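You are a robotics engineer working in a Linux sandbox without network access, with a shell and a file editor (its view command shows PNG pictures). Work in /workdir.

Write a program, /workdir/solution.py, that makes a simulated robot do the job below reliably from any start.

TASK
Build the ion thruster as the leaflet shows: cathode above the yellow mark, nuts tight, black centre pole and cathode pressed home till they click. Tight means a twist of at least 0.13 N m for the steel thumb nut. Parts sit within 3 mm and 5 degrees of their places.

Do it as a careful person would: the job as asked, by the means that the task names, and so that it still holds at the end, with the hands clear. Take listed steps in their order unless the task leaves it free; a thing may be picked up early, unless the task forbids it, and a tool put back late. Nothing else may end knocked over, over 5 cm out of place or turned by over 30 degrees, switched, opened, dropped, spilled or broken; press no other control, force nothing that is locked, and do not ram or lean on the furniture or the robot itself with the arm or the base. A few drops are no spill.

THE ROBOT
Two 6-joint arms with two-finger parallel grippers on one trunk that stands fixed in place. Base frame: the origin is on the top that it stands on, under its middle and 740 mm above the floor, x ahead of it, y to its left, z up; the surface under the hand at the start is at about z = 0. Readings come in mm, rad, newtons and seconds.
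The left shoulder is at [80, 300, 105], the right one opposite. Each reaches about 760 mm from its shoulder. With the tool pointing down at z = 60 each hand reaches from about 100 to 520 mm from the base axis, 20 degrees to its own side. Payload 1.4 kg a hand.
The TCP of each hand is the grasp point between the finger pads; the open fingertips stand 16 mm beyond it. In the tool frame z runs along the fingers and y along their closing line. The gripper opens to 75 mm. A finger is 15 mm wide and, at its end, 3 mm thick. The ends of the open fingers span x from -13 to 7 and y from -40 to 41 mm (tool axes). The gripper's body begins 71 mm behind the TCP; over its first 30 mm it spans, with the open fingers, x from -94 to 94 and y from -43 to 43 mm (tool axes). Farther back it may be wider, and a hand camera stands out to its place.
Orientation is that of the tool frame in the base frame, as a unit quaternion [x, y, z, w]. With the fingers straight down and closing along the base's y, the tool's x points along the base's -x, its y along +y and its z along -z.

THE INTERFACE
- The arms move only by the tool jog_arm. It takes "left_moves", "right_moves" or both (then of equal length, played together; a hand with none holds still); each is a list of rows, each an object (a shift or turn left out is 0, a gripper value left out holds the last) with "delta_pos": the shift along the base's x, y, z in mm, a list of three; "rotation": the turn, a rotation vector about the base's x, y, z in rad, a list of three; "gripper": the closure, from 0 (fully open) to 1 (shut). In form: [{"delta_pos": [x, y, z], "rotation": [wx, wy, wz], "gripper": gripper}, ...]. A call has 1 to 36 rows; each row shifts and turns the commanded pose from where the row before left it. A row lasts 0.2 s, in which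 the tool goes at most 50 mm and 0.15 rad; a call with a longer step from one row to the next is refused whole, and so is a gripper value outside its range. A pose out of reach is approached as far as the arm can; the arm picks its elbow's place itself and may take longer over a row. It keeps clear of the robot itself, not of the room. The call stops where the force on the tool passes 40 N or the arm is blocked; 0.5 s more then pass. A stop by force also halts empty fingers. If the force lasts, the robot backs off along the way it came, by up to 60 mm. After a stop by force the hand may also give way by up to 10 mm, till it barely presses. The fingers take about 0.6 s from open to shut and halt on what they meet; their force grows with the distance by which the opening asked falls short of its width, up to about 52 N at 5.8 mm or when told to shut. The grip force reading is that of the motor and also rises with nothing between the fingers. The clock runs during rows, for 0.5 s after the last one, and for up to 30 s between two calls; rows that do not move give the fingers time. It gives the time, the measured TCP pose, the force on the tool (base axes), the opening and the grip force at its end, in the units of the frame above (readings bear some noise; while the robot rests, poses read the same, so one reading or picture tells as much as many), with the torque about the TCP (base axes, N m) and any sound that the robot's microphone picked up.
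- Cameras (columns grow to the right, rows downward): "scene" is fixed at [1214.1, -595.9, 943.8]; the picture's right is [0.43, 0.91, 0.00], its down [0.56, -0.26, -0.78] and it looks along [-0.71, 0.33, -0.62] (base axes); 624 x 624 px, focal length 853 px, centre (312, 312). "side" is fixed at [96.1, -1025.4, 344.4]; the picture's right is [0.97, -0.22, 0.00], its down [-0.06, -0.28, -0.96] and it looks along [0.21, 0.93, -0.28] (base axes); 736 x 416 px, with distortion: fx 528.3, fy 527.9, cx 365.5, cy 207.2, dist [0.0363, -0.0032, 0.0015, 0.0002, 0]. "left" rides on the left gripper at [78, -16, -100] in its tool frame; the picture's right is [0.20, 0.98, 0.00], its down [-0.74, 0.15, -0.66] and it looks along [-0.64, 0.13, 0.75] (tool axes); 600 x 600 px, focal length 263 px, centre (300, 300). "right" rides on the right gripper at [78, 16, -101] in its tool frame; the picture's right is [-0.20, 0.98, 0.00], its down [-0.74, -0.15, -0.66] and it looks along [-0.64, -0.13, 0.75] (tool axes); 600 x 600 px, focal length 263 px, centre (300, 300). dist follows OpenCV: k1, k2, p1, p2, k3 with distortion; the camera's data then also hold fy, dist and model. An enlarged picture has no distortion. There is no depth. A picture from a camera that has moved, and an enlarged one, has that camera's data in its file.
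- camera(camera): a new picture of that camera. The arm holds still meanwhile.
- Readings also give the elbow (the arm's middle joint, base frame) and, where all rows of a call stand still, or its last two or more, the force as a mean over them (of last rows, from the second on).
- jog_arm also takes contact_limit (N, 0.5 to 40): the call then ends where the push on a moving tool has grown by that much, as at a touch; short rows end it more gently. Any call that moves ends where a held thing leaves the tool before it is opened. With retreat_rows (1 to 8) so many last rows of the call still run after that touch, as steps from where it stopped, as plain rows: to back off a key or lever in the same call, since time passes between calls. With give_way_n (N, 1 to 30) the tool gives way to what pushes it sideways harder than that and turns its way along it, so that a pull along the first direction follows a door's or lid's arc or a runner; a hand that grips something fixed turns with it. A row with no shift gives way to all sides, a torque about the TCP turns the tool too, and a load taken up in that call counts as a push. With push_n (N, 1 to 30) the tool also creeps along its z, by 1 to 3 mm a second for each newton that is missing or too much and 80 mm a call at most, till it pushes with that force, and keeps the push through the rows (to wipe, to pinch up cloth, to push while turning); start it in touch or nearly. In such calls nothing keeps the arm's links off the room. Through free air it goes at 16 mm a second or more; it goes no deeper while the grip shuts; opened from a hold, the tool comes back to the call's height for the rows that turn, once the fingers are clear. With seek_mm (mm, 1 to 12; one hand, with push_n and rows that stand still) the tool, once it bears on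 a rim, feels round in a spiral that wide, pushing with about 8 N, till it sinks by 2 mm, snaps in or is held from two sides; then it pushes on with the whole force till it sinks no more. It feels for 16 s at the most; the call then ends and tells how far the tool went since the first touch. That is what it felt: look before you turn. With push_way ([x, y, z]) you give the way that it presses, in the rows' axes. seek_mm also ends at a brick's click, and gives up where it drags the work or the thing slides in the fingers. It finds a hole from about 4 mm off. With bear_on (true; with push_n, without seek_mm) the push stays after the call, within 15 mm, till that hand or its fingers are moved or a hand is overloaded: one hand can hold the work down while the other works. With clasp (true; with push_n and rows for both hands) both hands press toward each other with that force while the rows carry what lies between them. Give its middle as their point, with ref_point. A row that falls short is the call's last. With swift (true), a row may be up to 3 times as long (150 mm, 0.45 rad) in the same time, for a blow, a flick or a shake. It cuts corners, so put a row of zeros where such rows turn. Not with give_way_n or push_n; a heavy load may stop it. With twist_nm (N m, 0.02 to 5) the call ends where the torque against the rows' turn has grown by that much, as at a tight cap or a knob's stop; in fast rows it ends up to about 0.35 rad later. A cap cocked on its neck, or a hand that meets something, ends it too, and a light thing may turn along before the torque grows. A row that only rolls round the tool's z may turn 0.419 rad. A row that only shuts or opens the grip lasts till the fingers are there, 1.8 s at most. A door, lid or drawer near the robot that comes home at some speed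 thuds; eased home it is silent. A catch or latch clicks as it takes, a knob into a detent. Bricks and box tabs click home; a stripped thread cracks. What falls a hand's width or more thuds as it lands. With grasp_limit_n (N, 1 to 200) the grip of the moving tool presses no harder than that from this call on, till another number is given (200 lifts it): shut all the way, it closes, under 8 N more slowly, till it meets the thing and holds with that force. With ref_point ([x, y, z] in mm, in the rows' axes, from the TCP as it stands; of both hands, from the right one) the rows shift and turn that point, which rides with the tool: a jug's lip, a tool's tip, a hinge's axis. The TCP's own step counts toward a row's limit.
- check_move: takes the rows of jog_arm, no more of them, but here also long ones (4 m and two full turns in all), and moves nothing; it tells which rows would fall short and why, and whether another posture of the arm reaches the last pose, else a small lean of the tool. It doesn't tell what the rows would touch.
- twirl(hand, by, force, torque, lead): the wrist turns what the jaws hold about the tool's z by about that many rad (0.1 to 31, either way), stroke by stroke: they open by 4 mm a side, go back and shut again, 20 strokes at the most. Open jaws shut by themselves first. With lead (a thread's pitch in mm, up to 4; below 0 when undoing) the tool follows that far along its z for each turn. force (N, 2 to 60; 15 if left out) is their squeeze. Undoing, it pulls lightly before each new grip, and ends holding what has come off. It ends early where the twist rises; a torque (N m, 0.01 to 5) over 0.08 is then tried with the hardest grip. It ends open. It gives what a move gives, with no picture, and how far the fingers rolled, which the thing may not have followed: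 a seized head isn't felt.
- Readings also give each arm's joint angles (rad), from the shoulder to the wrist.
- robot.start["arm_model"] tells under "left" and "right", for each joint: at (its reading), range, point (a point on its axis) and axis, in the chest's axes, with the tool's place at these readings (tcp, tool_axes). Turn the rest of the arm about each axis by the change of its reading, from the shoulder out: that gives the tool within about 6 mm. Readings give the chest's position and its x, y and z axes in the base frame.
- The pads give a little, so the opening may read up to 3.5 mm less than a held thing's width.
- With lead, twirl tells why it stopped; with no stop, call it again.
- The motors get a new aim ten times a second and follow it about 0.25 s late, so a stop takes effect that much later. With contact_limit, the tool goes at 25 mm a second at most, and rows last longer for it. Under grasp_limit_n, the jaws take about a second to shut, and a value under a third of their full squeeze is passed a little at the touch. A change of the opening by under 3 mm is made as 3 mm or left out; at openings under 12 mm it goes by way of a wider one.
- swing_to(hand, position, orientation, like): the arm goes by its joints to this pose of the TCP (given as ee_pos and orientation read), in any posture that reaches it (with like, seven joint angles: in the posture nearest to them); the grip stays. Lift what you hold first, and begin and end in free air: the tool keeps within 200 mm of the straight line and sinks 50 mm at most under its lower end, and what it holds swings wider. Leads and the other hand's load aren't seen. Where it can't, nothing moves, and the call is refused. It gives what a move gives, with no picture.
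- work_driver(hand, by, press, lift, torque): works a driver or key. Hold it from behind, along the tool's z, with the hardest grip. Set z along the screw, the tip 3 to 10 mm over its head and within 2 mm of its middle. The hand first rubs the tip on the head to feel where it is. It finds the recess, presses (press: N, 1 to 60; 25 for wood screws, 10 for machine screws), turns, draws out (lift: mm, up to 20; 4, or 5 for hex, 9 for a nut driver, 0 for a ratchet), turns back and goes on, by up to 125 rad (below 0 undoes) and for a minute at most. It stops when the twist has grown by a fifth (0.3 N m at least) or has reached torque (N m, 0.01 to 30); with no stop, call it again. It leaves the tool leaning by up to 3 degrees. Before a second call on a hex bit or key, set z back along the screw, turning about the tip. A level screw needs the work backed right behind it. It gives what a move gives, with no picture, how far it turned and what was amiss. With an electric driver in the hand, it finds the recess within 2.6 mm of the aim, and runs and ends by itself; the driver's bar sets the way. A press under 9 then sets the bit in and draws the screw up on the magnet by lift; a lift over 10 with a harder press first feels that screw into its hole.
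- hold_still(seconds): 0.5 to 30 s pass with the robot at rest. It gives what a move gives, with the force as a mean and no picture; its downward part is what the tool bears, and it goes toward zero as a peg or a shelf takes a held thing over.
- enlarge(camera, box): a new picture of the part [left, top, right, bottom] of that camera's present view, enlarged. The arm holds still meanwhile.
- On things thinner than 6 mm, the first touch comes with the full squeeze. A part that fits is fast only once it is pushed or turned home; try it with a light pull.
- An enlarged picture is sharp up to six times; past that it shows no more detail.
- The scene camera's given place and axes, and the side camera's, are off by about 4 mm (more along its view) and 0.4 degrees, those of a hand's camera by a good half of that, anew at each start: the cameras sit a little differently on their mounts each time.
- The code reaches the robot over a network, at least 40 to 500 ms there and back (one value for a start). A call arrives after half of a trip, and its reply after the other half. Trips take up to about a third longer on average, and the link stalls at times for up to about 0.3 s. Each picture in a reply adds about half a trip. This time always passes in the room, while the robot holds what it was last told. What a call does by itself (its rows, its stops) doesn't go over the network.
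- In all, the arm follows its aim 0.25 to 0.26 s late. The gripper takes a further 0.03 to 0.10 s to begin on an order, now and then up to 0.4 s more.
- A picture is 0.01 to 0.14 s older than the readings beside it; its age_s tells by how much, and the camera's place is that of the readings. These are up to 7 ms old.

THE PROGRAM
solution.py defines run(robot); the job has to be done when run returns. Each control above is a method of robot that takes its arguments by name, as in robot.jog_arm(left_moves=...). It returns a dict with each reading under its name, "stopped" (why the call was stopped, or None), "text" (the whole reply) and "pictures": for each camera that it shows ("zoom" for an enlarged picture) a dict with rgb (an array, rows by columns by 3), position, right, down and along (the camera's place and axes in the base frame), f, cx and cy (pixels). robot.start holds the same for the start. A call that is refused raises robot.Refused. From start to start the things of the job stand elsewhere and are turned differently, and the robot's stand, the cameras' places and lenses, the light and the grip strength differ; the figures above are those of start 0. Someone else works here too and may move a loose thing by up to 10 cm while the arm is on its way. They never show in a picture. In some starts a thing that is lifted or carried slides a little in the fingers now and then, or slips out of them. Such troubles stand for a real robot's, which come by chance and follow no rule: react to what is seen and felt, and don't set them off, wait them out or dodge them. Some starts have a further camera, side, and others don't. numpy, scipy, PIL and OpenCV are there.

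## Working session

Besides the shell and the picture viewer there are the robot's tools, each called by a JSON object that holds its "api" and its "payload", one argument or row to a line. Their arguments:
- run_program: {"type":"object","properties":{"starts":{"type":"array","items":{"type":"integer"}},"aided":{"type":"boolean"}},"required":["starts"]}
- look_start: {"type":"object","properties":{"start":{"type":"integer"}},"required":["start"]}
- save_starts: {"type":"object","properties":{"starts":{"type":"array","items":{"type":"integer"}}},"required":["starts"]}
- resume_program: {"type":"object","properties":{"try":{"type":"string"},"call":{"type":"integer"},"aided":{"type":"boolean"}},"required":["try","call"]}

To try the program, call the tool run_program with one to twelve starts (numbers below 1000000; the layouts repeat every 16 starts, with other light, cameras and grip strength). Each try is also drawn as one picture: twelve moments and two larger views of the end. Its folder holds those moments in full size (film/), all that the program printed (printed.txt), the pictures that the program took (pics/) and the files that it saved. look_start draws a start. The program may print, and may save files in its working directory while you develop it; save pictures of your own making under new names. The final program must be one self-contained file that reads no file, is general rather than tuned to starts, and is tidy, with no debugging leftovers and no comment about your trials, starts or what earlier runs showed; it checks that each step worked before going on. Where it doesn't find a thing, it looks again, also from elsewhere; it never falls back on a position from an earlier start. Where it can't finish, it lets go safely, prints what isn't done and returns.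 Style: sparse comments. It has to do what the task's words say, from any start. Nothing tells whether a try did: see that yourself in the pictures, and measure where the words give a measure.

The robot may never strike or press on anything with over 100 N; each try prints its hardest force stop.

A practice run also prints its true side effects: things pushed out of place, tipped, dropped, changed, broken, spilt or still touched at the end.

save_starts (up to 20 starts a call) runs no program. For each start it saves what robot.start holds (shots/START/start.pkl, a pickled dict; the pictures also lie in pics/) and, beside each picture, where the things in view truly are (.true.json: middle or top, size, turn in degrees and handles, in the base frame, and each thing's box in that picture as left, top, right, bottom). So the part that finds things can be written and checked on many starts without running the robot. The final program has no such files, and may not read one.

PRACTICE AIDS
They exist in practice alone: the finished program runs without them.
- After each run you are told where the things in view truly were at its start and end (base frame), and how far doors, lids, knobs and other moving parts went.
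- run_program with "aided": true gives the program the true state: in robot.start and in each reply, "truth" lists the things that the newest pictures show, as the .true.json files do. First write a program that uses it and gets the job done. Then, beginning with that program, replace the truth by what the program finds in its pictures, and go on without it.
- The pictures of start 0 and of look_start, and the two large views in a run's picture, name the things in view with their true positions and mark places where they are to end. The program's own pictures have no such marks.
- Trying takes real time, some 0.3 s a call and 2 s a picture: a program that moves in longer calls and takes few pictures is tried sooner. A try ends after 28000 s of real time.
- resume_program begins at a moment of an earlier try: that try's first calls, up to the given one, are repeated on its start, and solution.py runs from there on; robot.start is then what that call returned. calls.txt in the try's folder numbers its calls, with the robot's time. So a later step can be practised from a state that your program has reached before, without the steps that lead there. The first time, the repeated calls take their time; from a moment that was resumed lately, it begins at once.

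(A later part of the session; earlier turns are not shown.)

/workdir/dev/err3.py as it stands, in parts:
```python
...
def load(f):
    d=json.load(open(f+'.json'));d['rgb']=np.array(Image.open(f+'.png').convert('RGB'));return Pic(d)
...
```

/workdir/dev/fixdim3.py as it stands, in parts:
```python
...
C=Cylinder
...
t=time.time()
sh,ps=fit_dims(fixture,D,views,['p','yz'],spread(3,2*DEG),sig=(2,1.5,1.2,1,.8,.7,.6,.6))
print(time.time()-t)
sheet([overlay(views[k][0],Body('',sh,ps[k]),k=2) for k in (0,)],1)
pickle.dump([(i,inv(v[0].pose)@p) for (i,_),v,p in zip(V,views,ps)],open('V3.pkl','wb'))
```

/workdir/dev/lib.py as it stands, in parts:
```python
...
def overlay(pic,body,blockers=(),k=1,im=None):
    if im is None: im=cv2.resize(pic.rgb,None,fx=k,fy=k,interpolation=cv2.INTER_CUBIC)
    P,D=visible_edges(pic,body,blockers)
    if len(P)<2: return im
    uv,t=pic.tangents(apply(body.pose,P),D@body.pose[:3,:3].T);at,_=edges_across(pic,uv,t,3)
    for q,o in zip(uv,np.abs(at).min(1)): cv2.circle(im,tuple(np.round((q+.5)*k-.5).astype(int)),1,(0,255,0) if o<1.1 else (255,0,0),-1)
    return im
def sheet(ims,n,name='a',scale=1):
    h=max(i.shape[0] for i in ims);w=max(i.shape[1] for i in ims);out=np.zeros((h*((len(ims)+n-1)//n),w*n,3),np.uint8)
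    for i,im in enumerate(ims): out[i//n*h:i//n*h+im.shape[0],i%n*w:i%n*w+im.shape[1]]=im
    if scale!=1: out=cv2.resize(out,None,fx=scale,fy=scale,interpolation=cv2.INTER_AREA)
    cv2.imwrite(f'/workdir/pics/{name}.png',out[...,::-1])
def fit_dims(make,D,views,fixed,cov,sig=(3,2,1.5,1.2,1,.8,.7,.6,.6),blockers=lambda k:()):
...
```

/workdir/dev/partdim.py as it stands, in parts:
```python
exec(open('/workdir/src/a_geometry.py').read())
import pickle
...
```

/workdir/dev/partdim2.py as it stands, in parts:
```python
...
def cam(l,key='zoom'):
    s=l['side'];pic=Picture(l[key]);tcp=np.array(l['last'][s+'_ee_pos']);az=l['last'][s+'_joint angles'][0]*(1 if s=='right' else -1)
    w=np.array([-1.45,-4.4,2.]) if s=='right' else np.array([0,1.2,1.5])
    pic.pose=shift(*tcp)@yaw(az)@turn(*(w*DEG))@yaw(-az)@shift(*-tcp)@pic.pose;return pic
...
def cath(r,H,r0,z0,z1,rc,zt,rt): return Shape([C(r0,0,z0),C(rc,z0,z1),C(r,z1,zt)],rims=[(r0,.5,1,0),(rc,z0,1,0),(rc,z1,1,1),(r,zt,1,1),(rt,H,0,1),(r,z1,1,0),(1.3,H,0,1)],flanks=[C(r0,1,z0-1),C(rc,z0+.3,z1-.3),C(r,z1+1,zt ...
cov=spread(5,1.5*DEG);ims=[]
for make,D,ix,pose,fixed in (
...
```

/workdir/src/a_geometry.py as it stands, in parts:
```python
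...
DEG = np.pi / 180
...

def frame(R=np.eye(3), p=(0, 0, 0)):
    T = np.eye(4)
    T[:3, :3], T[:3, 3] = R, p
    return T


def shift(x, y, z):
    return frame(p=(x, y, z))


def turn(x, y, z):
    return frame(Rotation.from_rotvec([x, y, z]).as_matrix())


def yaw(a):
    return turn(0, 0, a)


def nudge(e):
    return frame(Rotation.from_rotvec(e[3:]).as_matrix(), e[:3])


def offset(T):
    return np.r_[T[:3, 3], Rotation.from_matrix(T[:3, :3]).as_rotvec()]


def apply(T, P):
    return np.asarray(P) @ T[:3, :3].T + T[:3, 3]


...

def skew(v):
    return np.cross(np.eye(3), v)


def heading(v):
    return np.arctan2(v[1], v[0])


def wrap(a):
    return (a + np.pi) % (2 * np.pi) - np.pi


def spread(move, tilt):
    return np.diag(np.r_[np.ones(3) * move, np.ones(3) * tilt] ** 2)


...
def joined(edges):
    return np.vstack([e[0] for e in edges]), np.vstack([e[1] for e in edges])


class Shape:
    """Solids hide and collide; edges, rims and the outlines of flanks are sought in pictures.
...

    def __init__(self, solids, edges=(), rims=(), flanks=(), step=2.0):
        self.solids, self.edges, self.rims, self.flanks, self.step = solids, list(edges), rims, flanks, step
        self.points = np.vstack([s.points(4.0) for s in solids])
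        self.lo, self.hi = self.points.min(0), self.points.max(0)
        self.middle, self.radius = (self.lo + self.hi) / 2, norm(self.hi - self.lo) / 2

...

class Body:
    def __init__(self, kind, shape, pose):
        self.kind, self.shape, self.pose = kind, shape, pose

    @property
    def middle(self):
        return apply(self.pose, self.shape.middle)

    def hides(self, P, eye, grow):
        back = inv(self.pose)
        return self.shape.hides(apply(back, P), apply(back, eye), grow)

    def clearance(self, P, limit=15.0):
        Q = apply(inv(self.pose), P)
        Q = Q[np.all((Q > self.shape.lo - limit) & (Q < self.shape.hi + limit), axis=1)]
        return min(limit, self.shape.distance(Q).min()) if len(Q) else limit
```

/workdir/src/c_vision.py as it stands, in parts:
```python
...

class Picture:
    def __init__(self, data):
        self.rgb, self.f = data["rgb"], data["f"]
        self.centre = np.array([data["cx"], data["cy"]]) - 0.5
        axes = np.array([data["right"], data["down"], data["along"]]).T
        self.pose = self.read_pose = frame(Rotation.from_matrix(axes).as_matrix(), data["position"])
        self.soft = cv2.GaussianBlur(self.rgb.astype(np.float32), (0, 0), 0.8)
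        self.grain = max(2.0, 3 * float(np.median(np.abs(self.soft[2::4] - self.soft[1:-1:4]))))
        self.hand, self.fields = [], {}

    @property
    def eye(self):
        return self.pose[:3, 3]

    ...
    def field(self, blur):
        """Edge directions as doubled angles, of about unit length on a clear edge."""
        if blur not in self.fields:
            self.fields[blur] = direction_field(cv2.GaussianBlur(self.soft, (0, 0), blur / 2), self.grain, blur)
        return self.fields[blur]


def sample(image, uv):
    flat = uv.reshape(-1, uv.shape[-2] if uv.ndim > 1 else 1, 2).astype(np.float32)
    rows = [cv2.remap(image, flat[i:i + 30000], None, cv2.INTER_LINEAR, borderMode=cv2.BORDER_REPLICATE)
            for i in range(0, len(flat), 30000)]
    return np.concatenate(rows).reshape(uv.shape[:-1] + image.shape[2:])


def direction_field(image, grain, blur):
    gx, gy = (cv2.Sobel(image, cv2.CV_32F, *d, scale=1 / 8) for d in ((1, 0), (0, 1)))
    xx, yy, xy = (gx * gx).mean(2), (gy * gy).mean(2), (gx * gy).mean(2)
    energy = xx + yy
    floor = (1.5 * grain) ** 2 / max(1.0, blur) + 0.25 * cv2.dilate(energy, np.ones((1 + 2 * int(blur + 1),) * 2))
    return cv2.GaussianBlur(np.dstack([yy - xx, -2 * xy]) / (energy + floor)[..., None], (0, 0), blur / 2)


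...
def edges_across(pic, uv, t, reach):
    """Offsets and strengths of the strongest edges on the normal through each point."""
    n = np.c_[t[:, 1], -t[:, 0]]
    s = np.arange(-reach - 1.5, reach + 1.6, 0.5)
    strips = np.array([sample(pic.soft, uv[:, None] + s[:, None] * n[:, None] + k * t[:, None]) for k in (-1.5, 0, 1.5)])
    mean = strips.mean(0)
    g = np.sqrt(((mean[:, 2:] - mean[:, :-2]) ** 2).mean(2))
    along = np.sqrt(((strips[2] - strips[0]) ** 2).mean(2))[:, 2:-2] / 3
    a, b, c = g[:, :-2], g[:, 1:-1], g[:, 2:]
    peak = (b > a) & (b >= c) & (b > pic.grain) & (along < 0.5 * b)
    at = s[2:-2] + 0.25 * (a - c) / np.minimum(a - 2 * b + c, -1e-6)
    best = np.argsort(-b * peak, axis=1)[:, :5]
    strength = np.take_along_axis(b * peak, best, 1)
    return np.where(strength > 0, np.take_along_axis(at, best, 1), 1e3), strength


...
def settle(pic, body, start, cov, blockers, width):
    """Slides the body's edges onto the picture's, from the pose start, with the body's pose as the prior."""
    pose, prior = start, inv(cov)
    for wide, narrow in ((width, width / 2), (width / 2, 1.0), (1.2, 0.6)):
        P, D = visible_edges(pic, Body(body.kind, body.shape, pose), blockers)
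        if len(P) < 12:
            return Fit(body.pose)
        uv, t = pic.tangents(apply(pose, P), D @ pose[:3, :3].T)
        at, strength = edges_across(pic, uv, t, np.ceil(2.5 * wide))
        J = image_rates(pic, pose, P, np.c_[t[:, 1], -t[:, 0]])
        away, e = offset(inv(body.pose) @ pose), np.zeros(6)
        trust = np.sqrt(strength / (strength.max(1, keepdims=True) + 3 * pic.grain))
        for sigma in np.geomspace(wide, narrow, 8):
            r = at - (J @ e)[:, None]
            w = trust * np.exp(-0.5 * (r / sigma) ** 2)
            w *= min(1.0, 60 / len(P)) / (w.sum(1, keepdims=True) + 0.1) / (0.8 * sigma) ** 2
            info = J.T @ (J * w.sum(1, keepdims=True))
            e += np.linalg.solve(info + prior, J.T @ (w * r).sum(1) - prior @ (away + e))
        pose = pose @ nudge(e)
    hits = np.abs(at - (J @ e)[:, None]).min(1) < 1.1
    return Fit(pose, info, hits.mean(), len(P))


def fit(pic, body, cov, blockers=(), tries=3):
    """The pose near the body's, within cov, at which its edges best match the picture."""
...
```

View /workdir/pics/a.png

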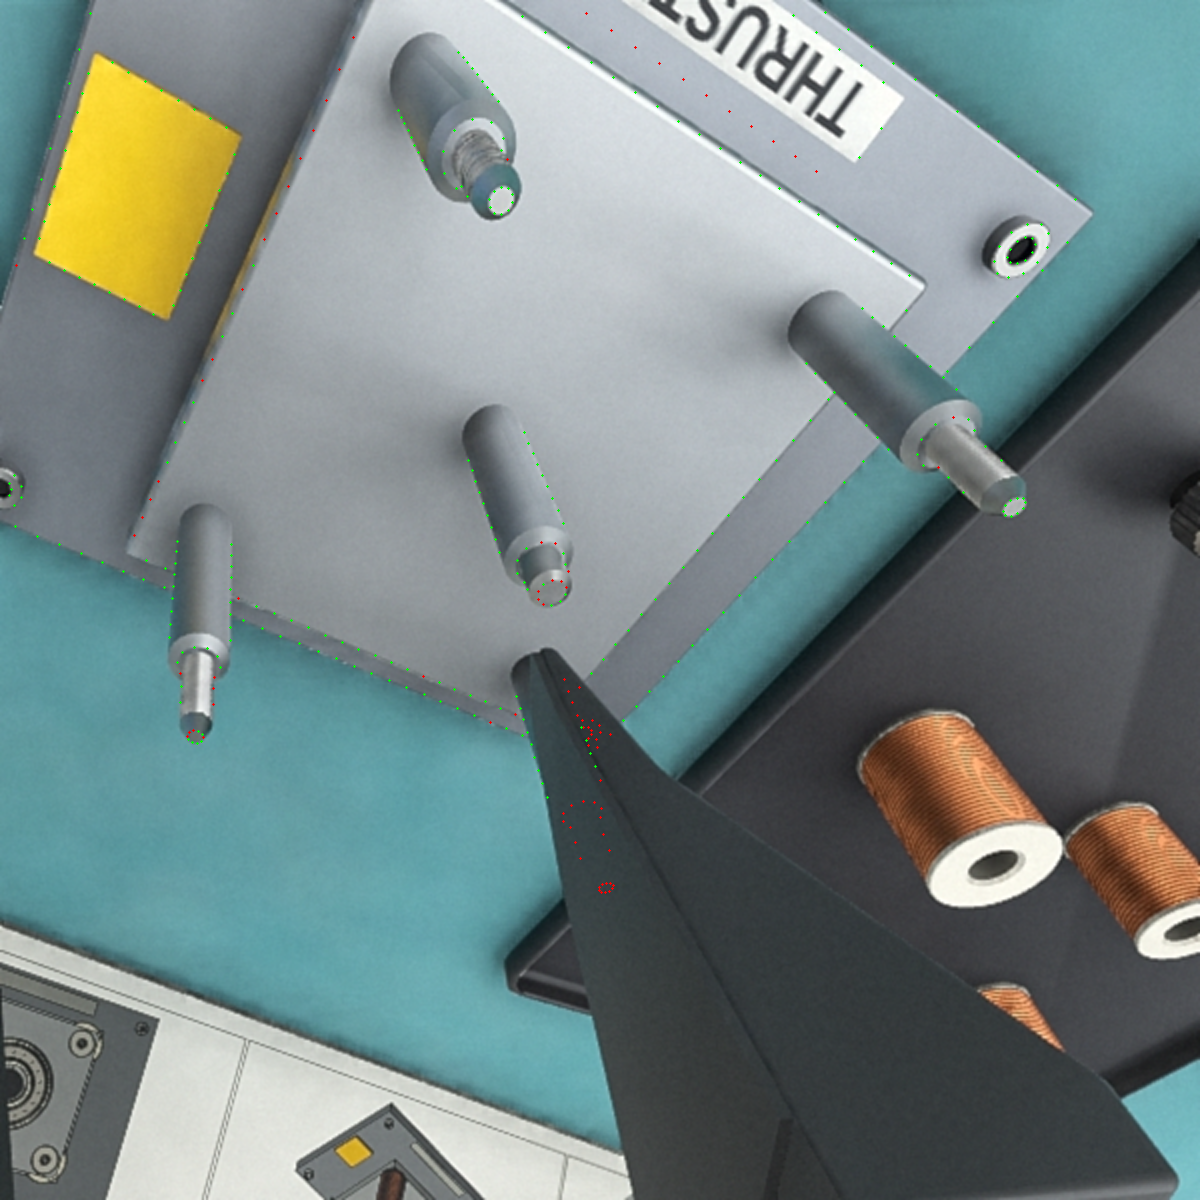

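```bash
cd /workdir/dev; cat > t.py <<'E'
from lib import *
L=pickle.load(open('/workdir/runs/006_start3/parts3.pkl','rb'))
sheet([L[i]['zoom']['rgb'] for i in (14,15,16,12,13,18)],3)
for i in (14,15,16,12,13,18): print(L[i]['zoom']['f'],L[i]['zoom']['position'])
E
python t.py
```

```text
1214.4 [325.2 136.5 186.4]
1214.4 [277.7 163.4 164.2]
1315.6 [326.7 196.7 186.6]
1052.5 [ 199.  -172.2  185.4]
1052.5 [ 158.8 -205.8  162.4]
1578.7 [248.9 146.4 187.3]
```

View /workdir/pics/a.png

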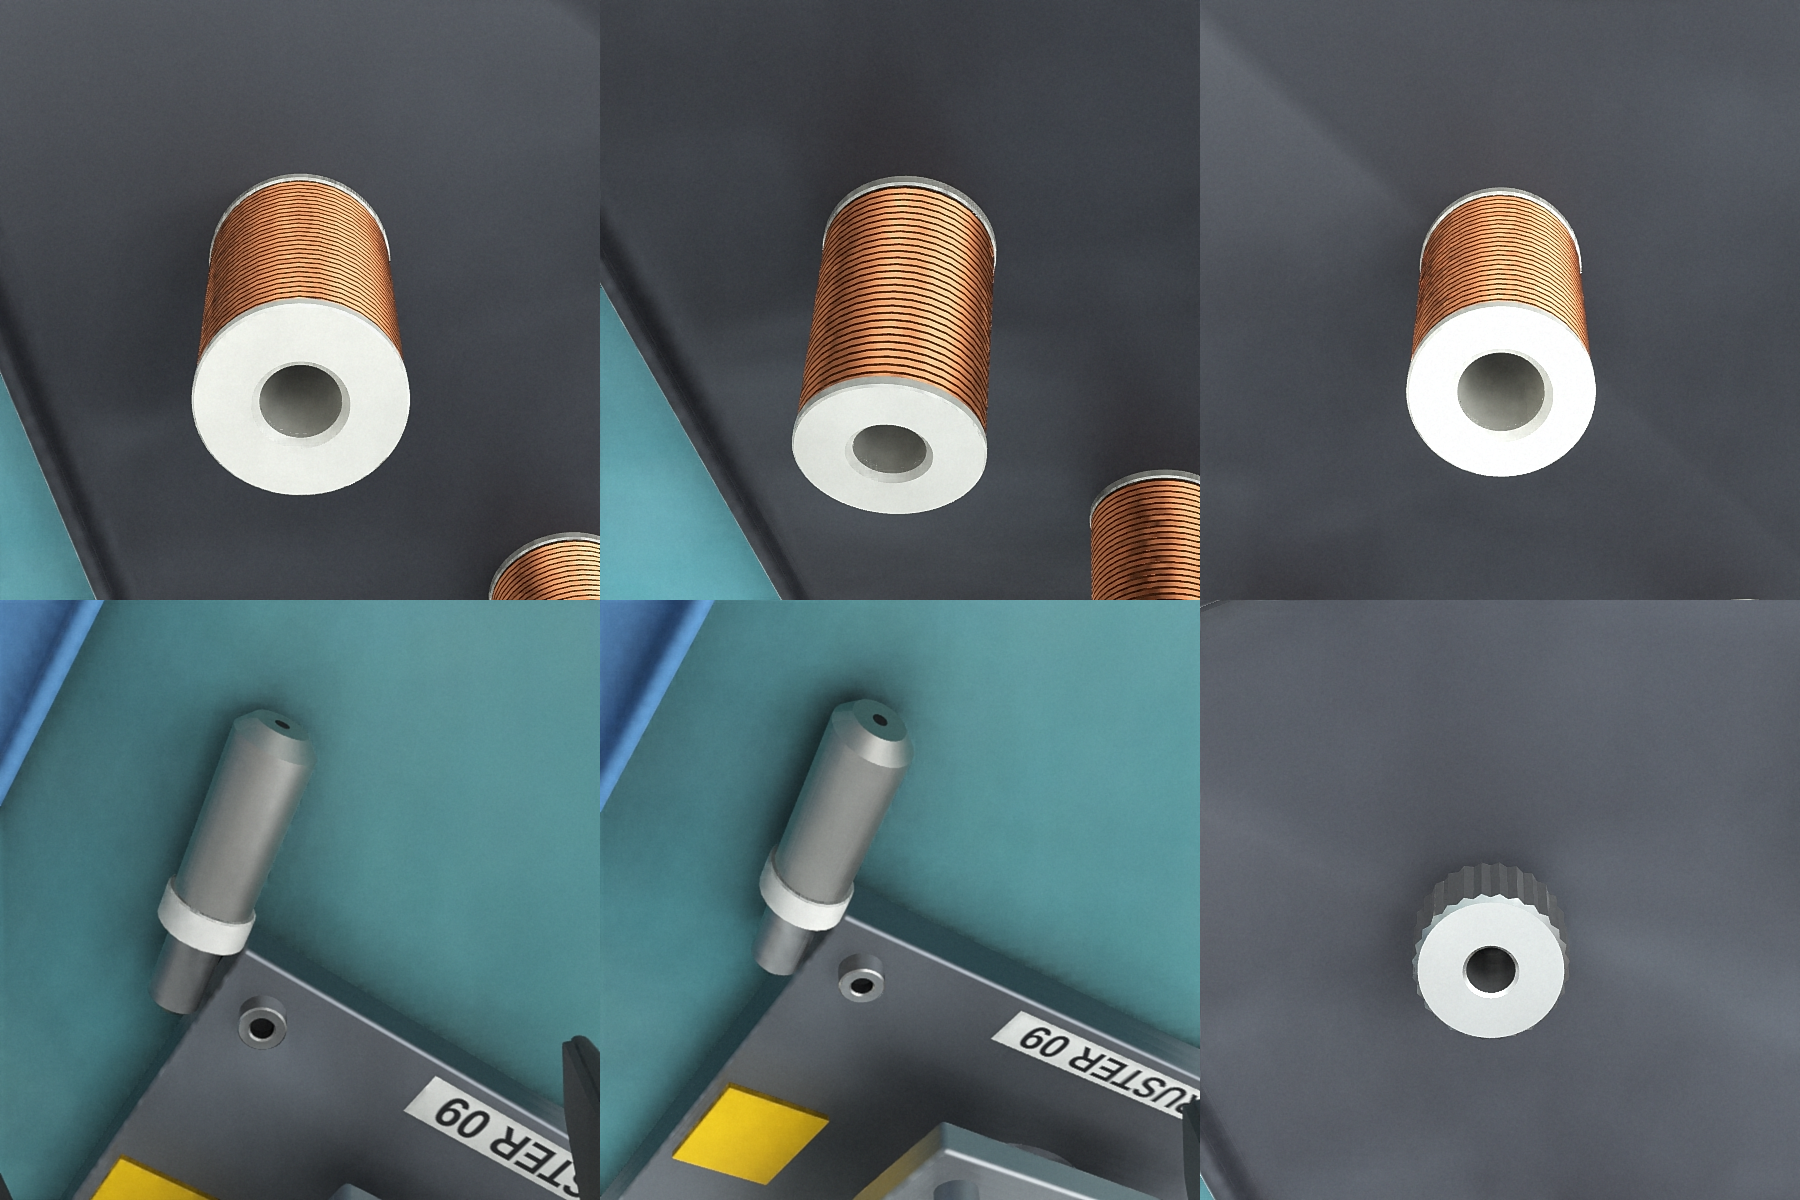

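```bash
cd /workdir; df -h . | tail -1; python - <<'E'
import re
s=open('src/a_geometry.py').read()
s=s.replace('''def frame(R=np.eye(3), p=(0, 0, 0)):
    T = np.eye(4)
    T[:3, :3], T[:3, 3] = R, p
    return T
''','''def frame(R=np.eye(3), p=(0, 0, 0)):
    T = np.zeros(np.broadcast_shapes(np.shape(R)[:-2], np.shape(p)[:-1]) + (4, 4))
    T[..., :3, :3], T[..., :3, 3], T[..., 3, 3] = R, p, 1
    return T


def vector(*parts):
    return np.stack(np.broadcast_arrays(*parts), -1).astype(float)
''')
s=s.replace('''    return frame(p=(x, y, z))
''','''    return frame(p=vector(x, y, z))
''')
s=s.replace('''    return frame(Rotation.from_rotvec([x, y, z]).as_matrix())
''','''    w = vector(x, y, z)
    return frame(Rotation.from_rotvec(w.reshape(-1, 3)).as_matrix().reshape(w.shape + (3,)))
''')
s=s.replace('''    return frame(Rotation.from_rotvec(e[3:]).as_matrix(), e[:3])
''','''    return frame(Rotation.from_rotvec(e[..., 3:]).as_matrix(), e[..., :3])
''')
s=s.replace('''    return np.r_[T[:3, 3], Rotation.from_matrix(T[:3, :3]).as_rotvec()]
''','''    return np.concatenate([T[..., :3, 3], Rotation.from_matrix(T[..., :3, :3]).as_rotvec()], -1)
''')
s=s.replace('''def skew(v):
    return np.cross(np.eye(3), v)


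def heading(v):
    return np.arctan2(v[1], v[0])


def wrap(a):
    return (a + np.pi) % (2 * np.pi) - np.pi


def spread(move, tilt):
    return np.diag(np.r_[np.ones(3) * move, np.ones(3) * tilt] ** 2)
''','''def heading(v):
    return np.arctan2(v[..., 1], v[..., 0])


def angle(a, b):
    return np.arctan2(norm(np.cross(a, b), axis=-1), (a * b).sum(-1))


def spread(move, degrees):
    return np.diag(np.r_[np.ones(3) * move, np.ones(3) * degrees * DEG] ** 2)
''')
s=s.replace('''class Body:
    def __init__(self, kind, shape, pose):
        self.kind, self.shape, self.pose = kind, shape, pose

    @property
    def middle(self):
        return apply(self.pose, self.shape.middle)
''','''class Group(Shape):
    def __init__(self, bodies):
        self.bodies = bodies
        self.bound(np.vstack([b.points for b in bodies]))

    def outline(self, eye):
        return joined([b.outline(eye) for b in self.bodies])

    def hides(self, P, eye, grow):
        return np.any([b.hides(P, eye, grow) for b in self.bodies], axis=0)

    def distance(self, P):
        return np.min([b.shape.distance(apply(inv(b.pose), P)) for b in self.bodies], axis=0)


class Body:
    def __init__(self, shape, pose):
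        self.shape, self.pose = shape, pose

    @property
    def middle(self):
        return apply(self.pose, self.shape.middle)

    @property
    def points(self):
        return apply(self.pose, self.shape.points)

    def outline(self, eye):
        P, D = self.shape.outline(apply(inv(self.pose), eye))
        return apply(self.pose, P), D @ self.pose[:3, :3].T
''')
s=s.replace('''    def __init__(self, solids, edges=(), rims=(), flanks=(), step=2.0):
        self.solids, self.edges, self.rims, self.flanks, self.step = solids, list(edges), rims, flanks, step
        self.points = np.vstack([s.points(4.0) for s in solids])
        self.lo, self.hi = self.points.min(0), self.points.max(0)
''','''    def __init__(self, solids, edges=(), rims=(), flanks=(), step=2.0, grid=4.0):
        self.solids, self.edges, self.rims, self.flanks, self.step = solids, list(edges), rims, flanks, step
        self.bound(np.vstack([s.points(grid) for s in solids]))

    def bound(self, points):
        self.points, self.lo, self.hi = points, points.min(0), points.max(0)
''')
open('src/a_geometry.py','w').write(s)
s=open('src/c_vision.py').read()
s=s.replace('Body(body.kind, body.shape, pose)','Body(body.shape, pose)')
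open('src/c_vision.py','w').write(s)
s=open('dev/lib.py').read().replace("Body('',","Body(").replace('spread','spread')
open('dev/lib.py','w').write(s)
E
cd dev; sed -i "s/Body('',/Body(/g; s/spread(3,2\*DEG)/spread(3,2)/; s/l1=-54/l1=-57.7/" fixdim3.py
cat > partdim3.py <<'E'
from lib import *
src=open('partdim2.py').read().split('cov=spread')[0].replace('from lib import *','');exec(src)
def coil(R,H,c,t,ri,ci,rw,b,t0): return Shape([C(rw,0,H-2),C(R-.3,H-t,H-.5)],rims=[(R-c,H,0,1),(R,H-t,1,0),(ri+ci,H,0,1),(ri,H-ci,-1,1),(R,b,1,0)],flanks=[C(rw,3,H-3)],step=1.03)
def cath(r,H,r0,b,z0,z1,rc,zt,rt): return Shape([C(r0,b,z0),C(rc,z0,z1),C(r,z1,zt-1)],rims=[(r0,b,1,-1),(rc,z0,1,-1),(rc,z1,1,1),(r,zt,1,1),(rt,H,0,1),(r,z1,1,1),(1.2,H,0,1)],flanks=[C(r0,1,z0-1),C(rc,z0+.3,z1-.3),C(r,z1+1,zt-1)],step=.53)
cov=spread(5,1.5);ims=[]
for make,D,ix,pose,fixed in (
 (coil,dict(R=14,H=44,c=.3,t=1.2,ri=5.2,ci=1,rw=13.7,b=.2,t0=1),(14,15),shift(403,113,4),['R','H']),
 (coil,dict(R=11.5,H=38,c=.3,t=1.2,ri=5.2,ci=1,rw=11.2,b=.2,t0=1),(16,17),shift(406,188,4),['R','H']),
 (cath,dict(r=6.8,H=52,r0=5,b=.8,z0=16,z1=21,rc=8,zt=49,rt=4),(12,13),shift(272,-137,8)@yaw(188*DEG)@turn(0,92*DEG,0)@shift(0,0,-26),['H','rc']),
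 ):
    V=[]
    for i in ix:
        pic=cam(L[i]);f=fit(pic,Body(make(**D),pose),cov,tries=6);V.append((pic,f.pose))
    sh,ps=fit_dims(make,D,V,fixed,spread(2,1))
    print('    ',[ (p[:3,3]-pose[:3,3],(p[:3,2]-pose[:3,2])/DEG) for p in ps][:2])
    ims+=[overlay(V[k][0],Body(sh,ps[k])) for k in (0,1)]
sheet(ims,3)
E
python partdim3.py; cp ../pics/a.png ../pics/b.png; python fixdim3.py
```

```text
/dev/vda        252G  1.8G   80G   3% /
{'R': 14.0, 'H': 44.0, 'c': -0.19, 't': 2.15, 'ri': 5.34, 'ci': 1.14, 'rw': 13.9, 'b': 1.96, 't0': 1.0} [0.81 0.92]
     [(array([ 1.98, -0.3 ,  2.33]), array([-1.44,  0.38, -0.02])), (array([ 4.38, -0.11,  3.07]), array([-0.9 , -0.25, -0.01]))]
{'R': 11.5, 'H': 38.0, 'c': 0.02, 't': 1.56, 'ri': 4.97, 'ci': 0.77, 'rw': 11.22, 'b': 1.01, 't0': 1.0} [0.86 0.82]
     [(array([1.35, 0.09, 3.83]), array([-2.52,  0.09, -0.06])), (array([3.5 , 1.65, 5.21]), array([-5.21,  0.17, -0.24]))]
{'r': 7.08, 'H': 52.0, 'r0': 4.53, 'b': 0.62, 'z0': 15.79, 'z1': 21.95, 'rc': 8.0, 'zt': 49.42, 'rt': 4.52} [0.78 0.88]
     [(array([  1.03, -13.34,   0.17]), array([-0.36,  3.3 , -0.17])), (array([  1.96, -11.99,  -7.01]), array([-0.34,  2.95,  0.12]))]
{'bx': 84.52, 'by': 69.55, 'bz': 7.7, 'dx': 49.32, 'dz': 35.4, 'sx': 74.97, 'sy': 59.97, 'sz': 12.22, 'sr': 4.27, 'si': 2.12, 'y0': 56.18, 'y1': 82.04, 'yy': 15.96, 'yz': 10.0, 'p': 38.0, 'pr': 4.97, 'ph': 79.0, 'pt': 3.46, 'tr': 2.48, 'th': 95.9, 'tip': 98.01, 'tipr': 1.18, 'cr': 3.02, 'cth': 87.0, 'ctip': 88.13, 'ctr': 2.0, 'lx': 39.02, 'l0': -66.92, 'l1': -56.95} [0.8  0.82 0.81 0.8  0.82 0.86 0.81 0.91 0.82 0.81 0.79 0.84 0.83 0.86 0.86 0.88 0.79 0.85 0.84 0.9  0.85 0.88 0.81 0.91 0.85 0.84 0.91 0.92 0.79 0.82 0.9  0.89 0.91 0.89 0.8 ]
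28.437597274780273
```

View /workdir/pics/b.png

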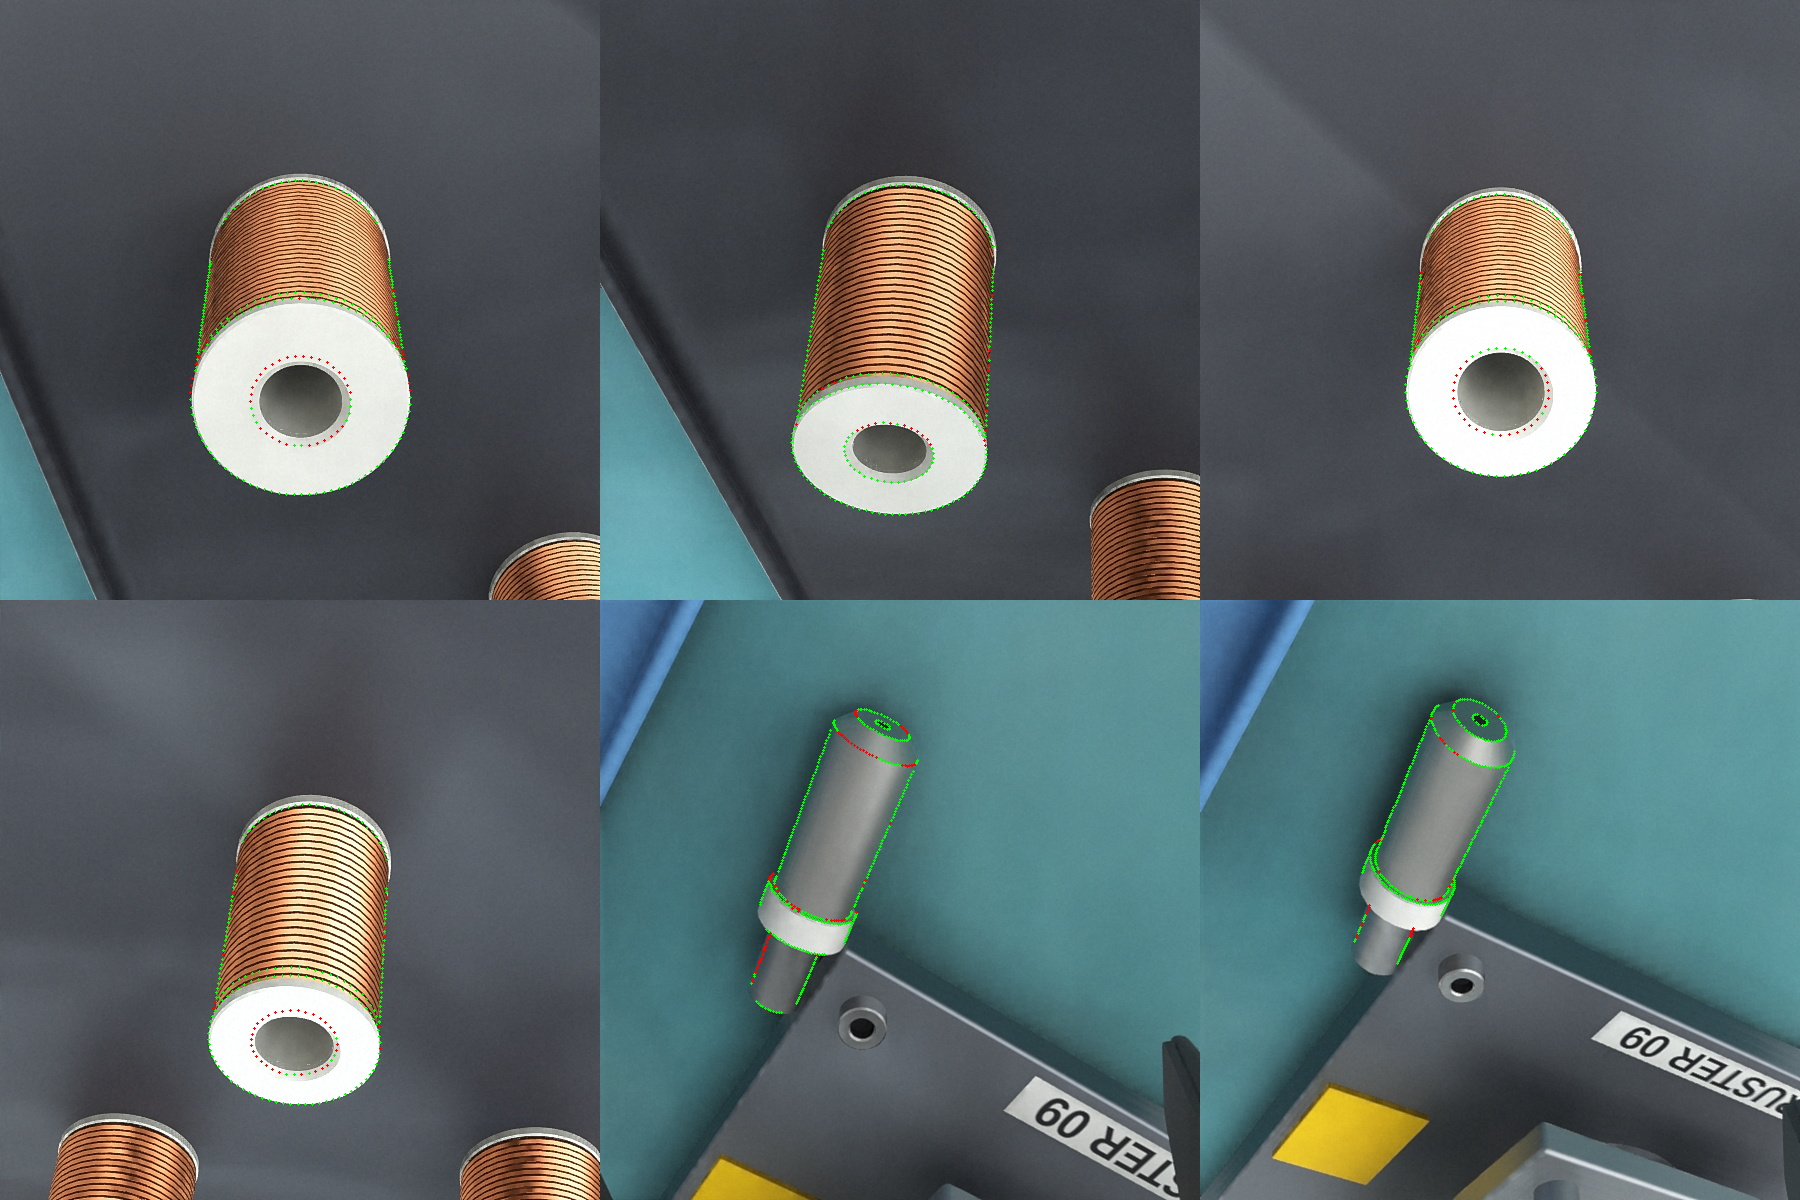

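```bash
cd /workdir; python - <<'E'
s=open('src/c_vision.py').read()
s=s.replace('''        self.hand, self.fields = [], {}
''','''        wound = cv2.morphologyEx(coppery(self.soft).astype(np.float32), cv2.MORPH_CLOSE, np.ones((3, 3)))
        self.plain = 1 - cv2.erode(wound, np.ones((5, 5)))  # the turns of a winding are no edges
        self.hand, self.fields = [], {}
''')
s=s.replace('''class Picture:
''','''def coppery(colour):
    r, g, b = np.moveaxis(colour, -1, 0)
    return (r - g > 0.6 * (g - b)) & (r - b > 0.25 * r + 4)


class Picture:
''')
s=s.replace('''            self.fields[blur] = direction_field(cv2.GaussianBlur(self.soft, (0, 0), blur / 2), self.grain, blur)
''','''            self.fields[blur] = direction_field(self.soft, self.plain, self.grain, blur)
''')
s=s.replace('''def direction_field(image, grain, blur):
    gx, gy = (cv2.Sobel(image, cv2.CV_32F, *d, scale=1 / 8) for d in ((1, 0), (0, 1)))
''','''def direction_field(image, weight, grain, blur):
    image = cv2.GaussianBlur(image, (0, 0), blur / 2)
    gx, gy = (cv2.Sobel(image, cv2.CV_32F, *d, scale=1 / 8) * weight[..., None] for d in ((1, 0), (0, 1)))
''')
s=s.replace('''    strips = np.array([sample(pic.soft, uv[:, None] + s[:, None] * n[:, None] + k * t[:, None]) for k in (-1.5, 0, 1.5)])
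''','''    across = uv[:, None] + s[:, None] * n[:, None]
    strips = np.array([sample(pic.soft, across + k * t[:, None]) for k in (-1.5, 0, 1.5)])
''')
s=s.replace('''(along < 0.5 * b)
''','''(along < 0.5 * b) & (sample(pic.plain, across[:, 2:-2]) > 0.5)
''')
open('src/c_vision.py','w').write(s)
E
cd dev; python - <<'E'
s=open('partdim3.py').read()
s=s.replace("Shape([C(rw,0,H-2),C(R-.3,H-t,H-.5)],rims=[(R-c,H,0,1),(R,H-t,1,0),(ri+ci,H,0,1),(ri,H-ci,-1,1),(R,b,1,0)]","Shape([C(rw,0,H-1.5)],rims=[(R-c,H,0,1),(R,H-t,1,0),(ri+ci,H,0,1),(ri,H-ci,-1,1),(R,b,1,0),(rw,t0,1,0)]").replace("t0=1)","t0=1.5)")
s=s.replace("(r0,b,1,-1),(rc,z0,1,-1)","(r0,b,1,0),(rc,z0,1,0)").replace("r=6.8,H=52,r0=5,b=.8,z0=16,z1=21,rc=8,zt=49,rt=4","r=7,H=52,r0=5,b=.6,z0=16,z1=22,rc=8,zt=49.5,rt=4.5")
open('partdim3.py','w').write(s)
E
python partdim3.py
```

```text
{'R': 14.0, 'H': 44.0, 'c': 0.04, 't': 1.48, 'ri': 5.35, 'ci': 0.94, 'rw': 13.72, 'b': 2.32, 't0': 2.78} [0.93 0.9 ]
     [(array([0.71, 0.06, 3.56]), array([-0.15,  0.01, -0.  ])), (array([2.17, 0.74, 4.96]), array([-0.73, -0.35, -0.01]))]
{'R': 11.5, 'H': 38.0, 'c': -0.1, 't': 1.94, 'ri': 5.4, 'ci': 0.91, 'rw': 11.35, 'b': 1.38, 't0': 2.09} [0.87 0.84]
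     [(array([1.37, 0.11, 1.51]), array([-0.05, -0.11, -0.  ])), (array([3.13, 1.72, 3.55]), array([-0.58, -0.61, -0.01]))]
{'r': 7.07, 'H': 52.0, 'r0': 4.53, 'b': 0.58, 'z0': 15.88, 'z1': 22.0, 'rc': 8.0, 'zt': 49.41, 'rt': 4.52} [0.79 0.9 ]
     [(array([  0.83, -13.41,   0.73]), array([-0.36,  3.27, -0.06])), (array([  1.79, -12.16,  -6.48]), array([-0.34,  3.01, -0.15]))]
```

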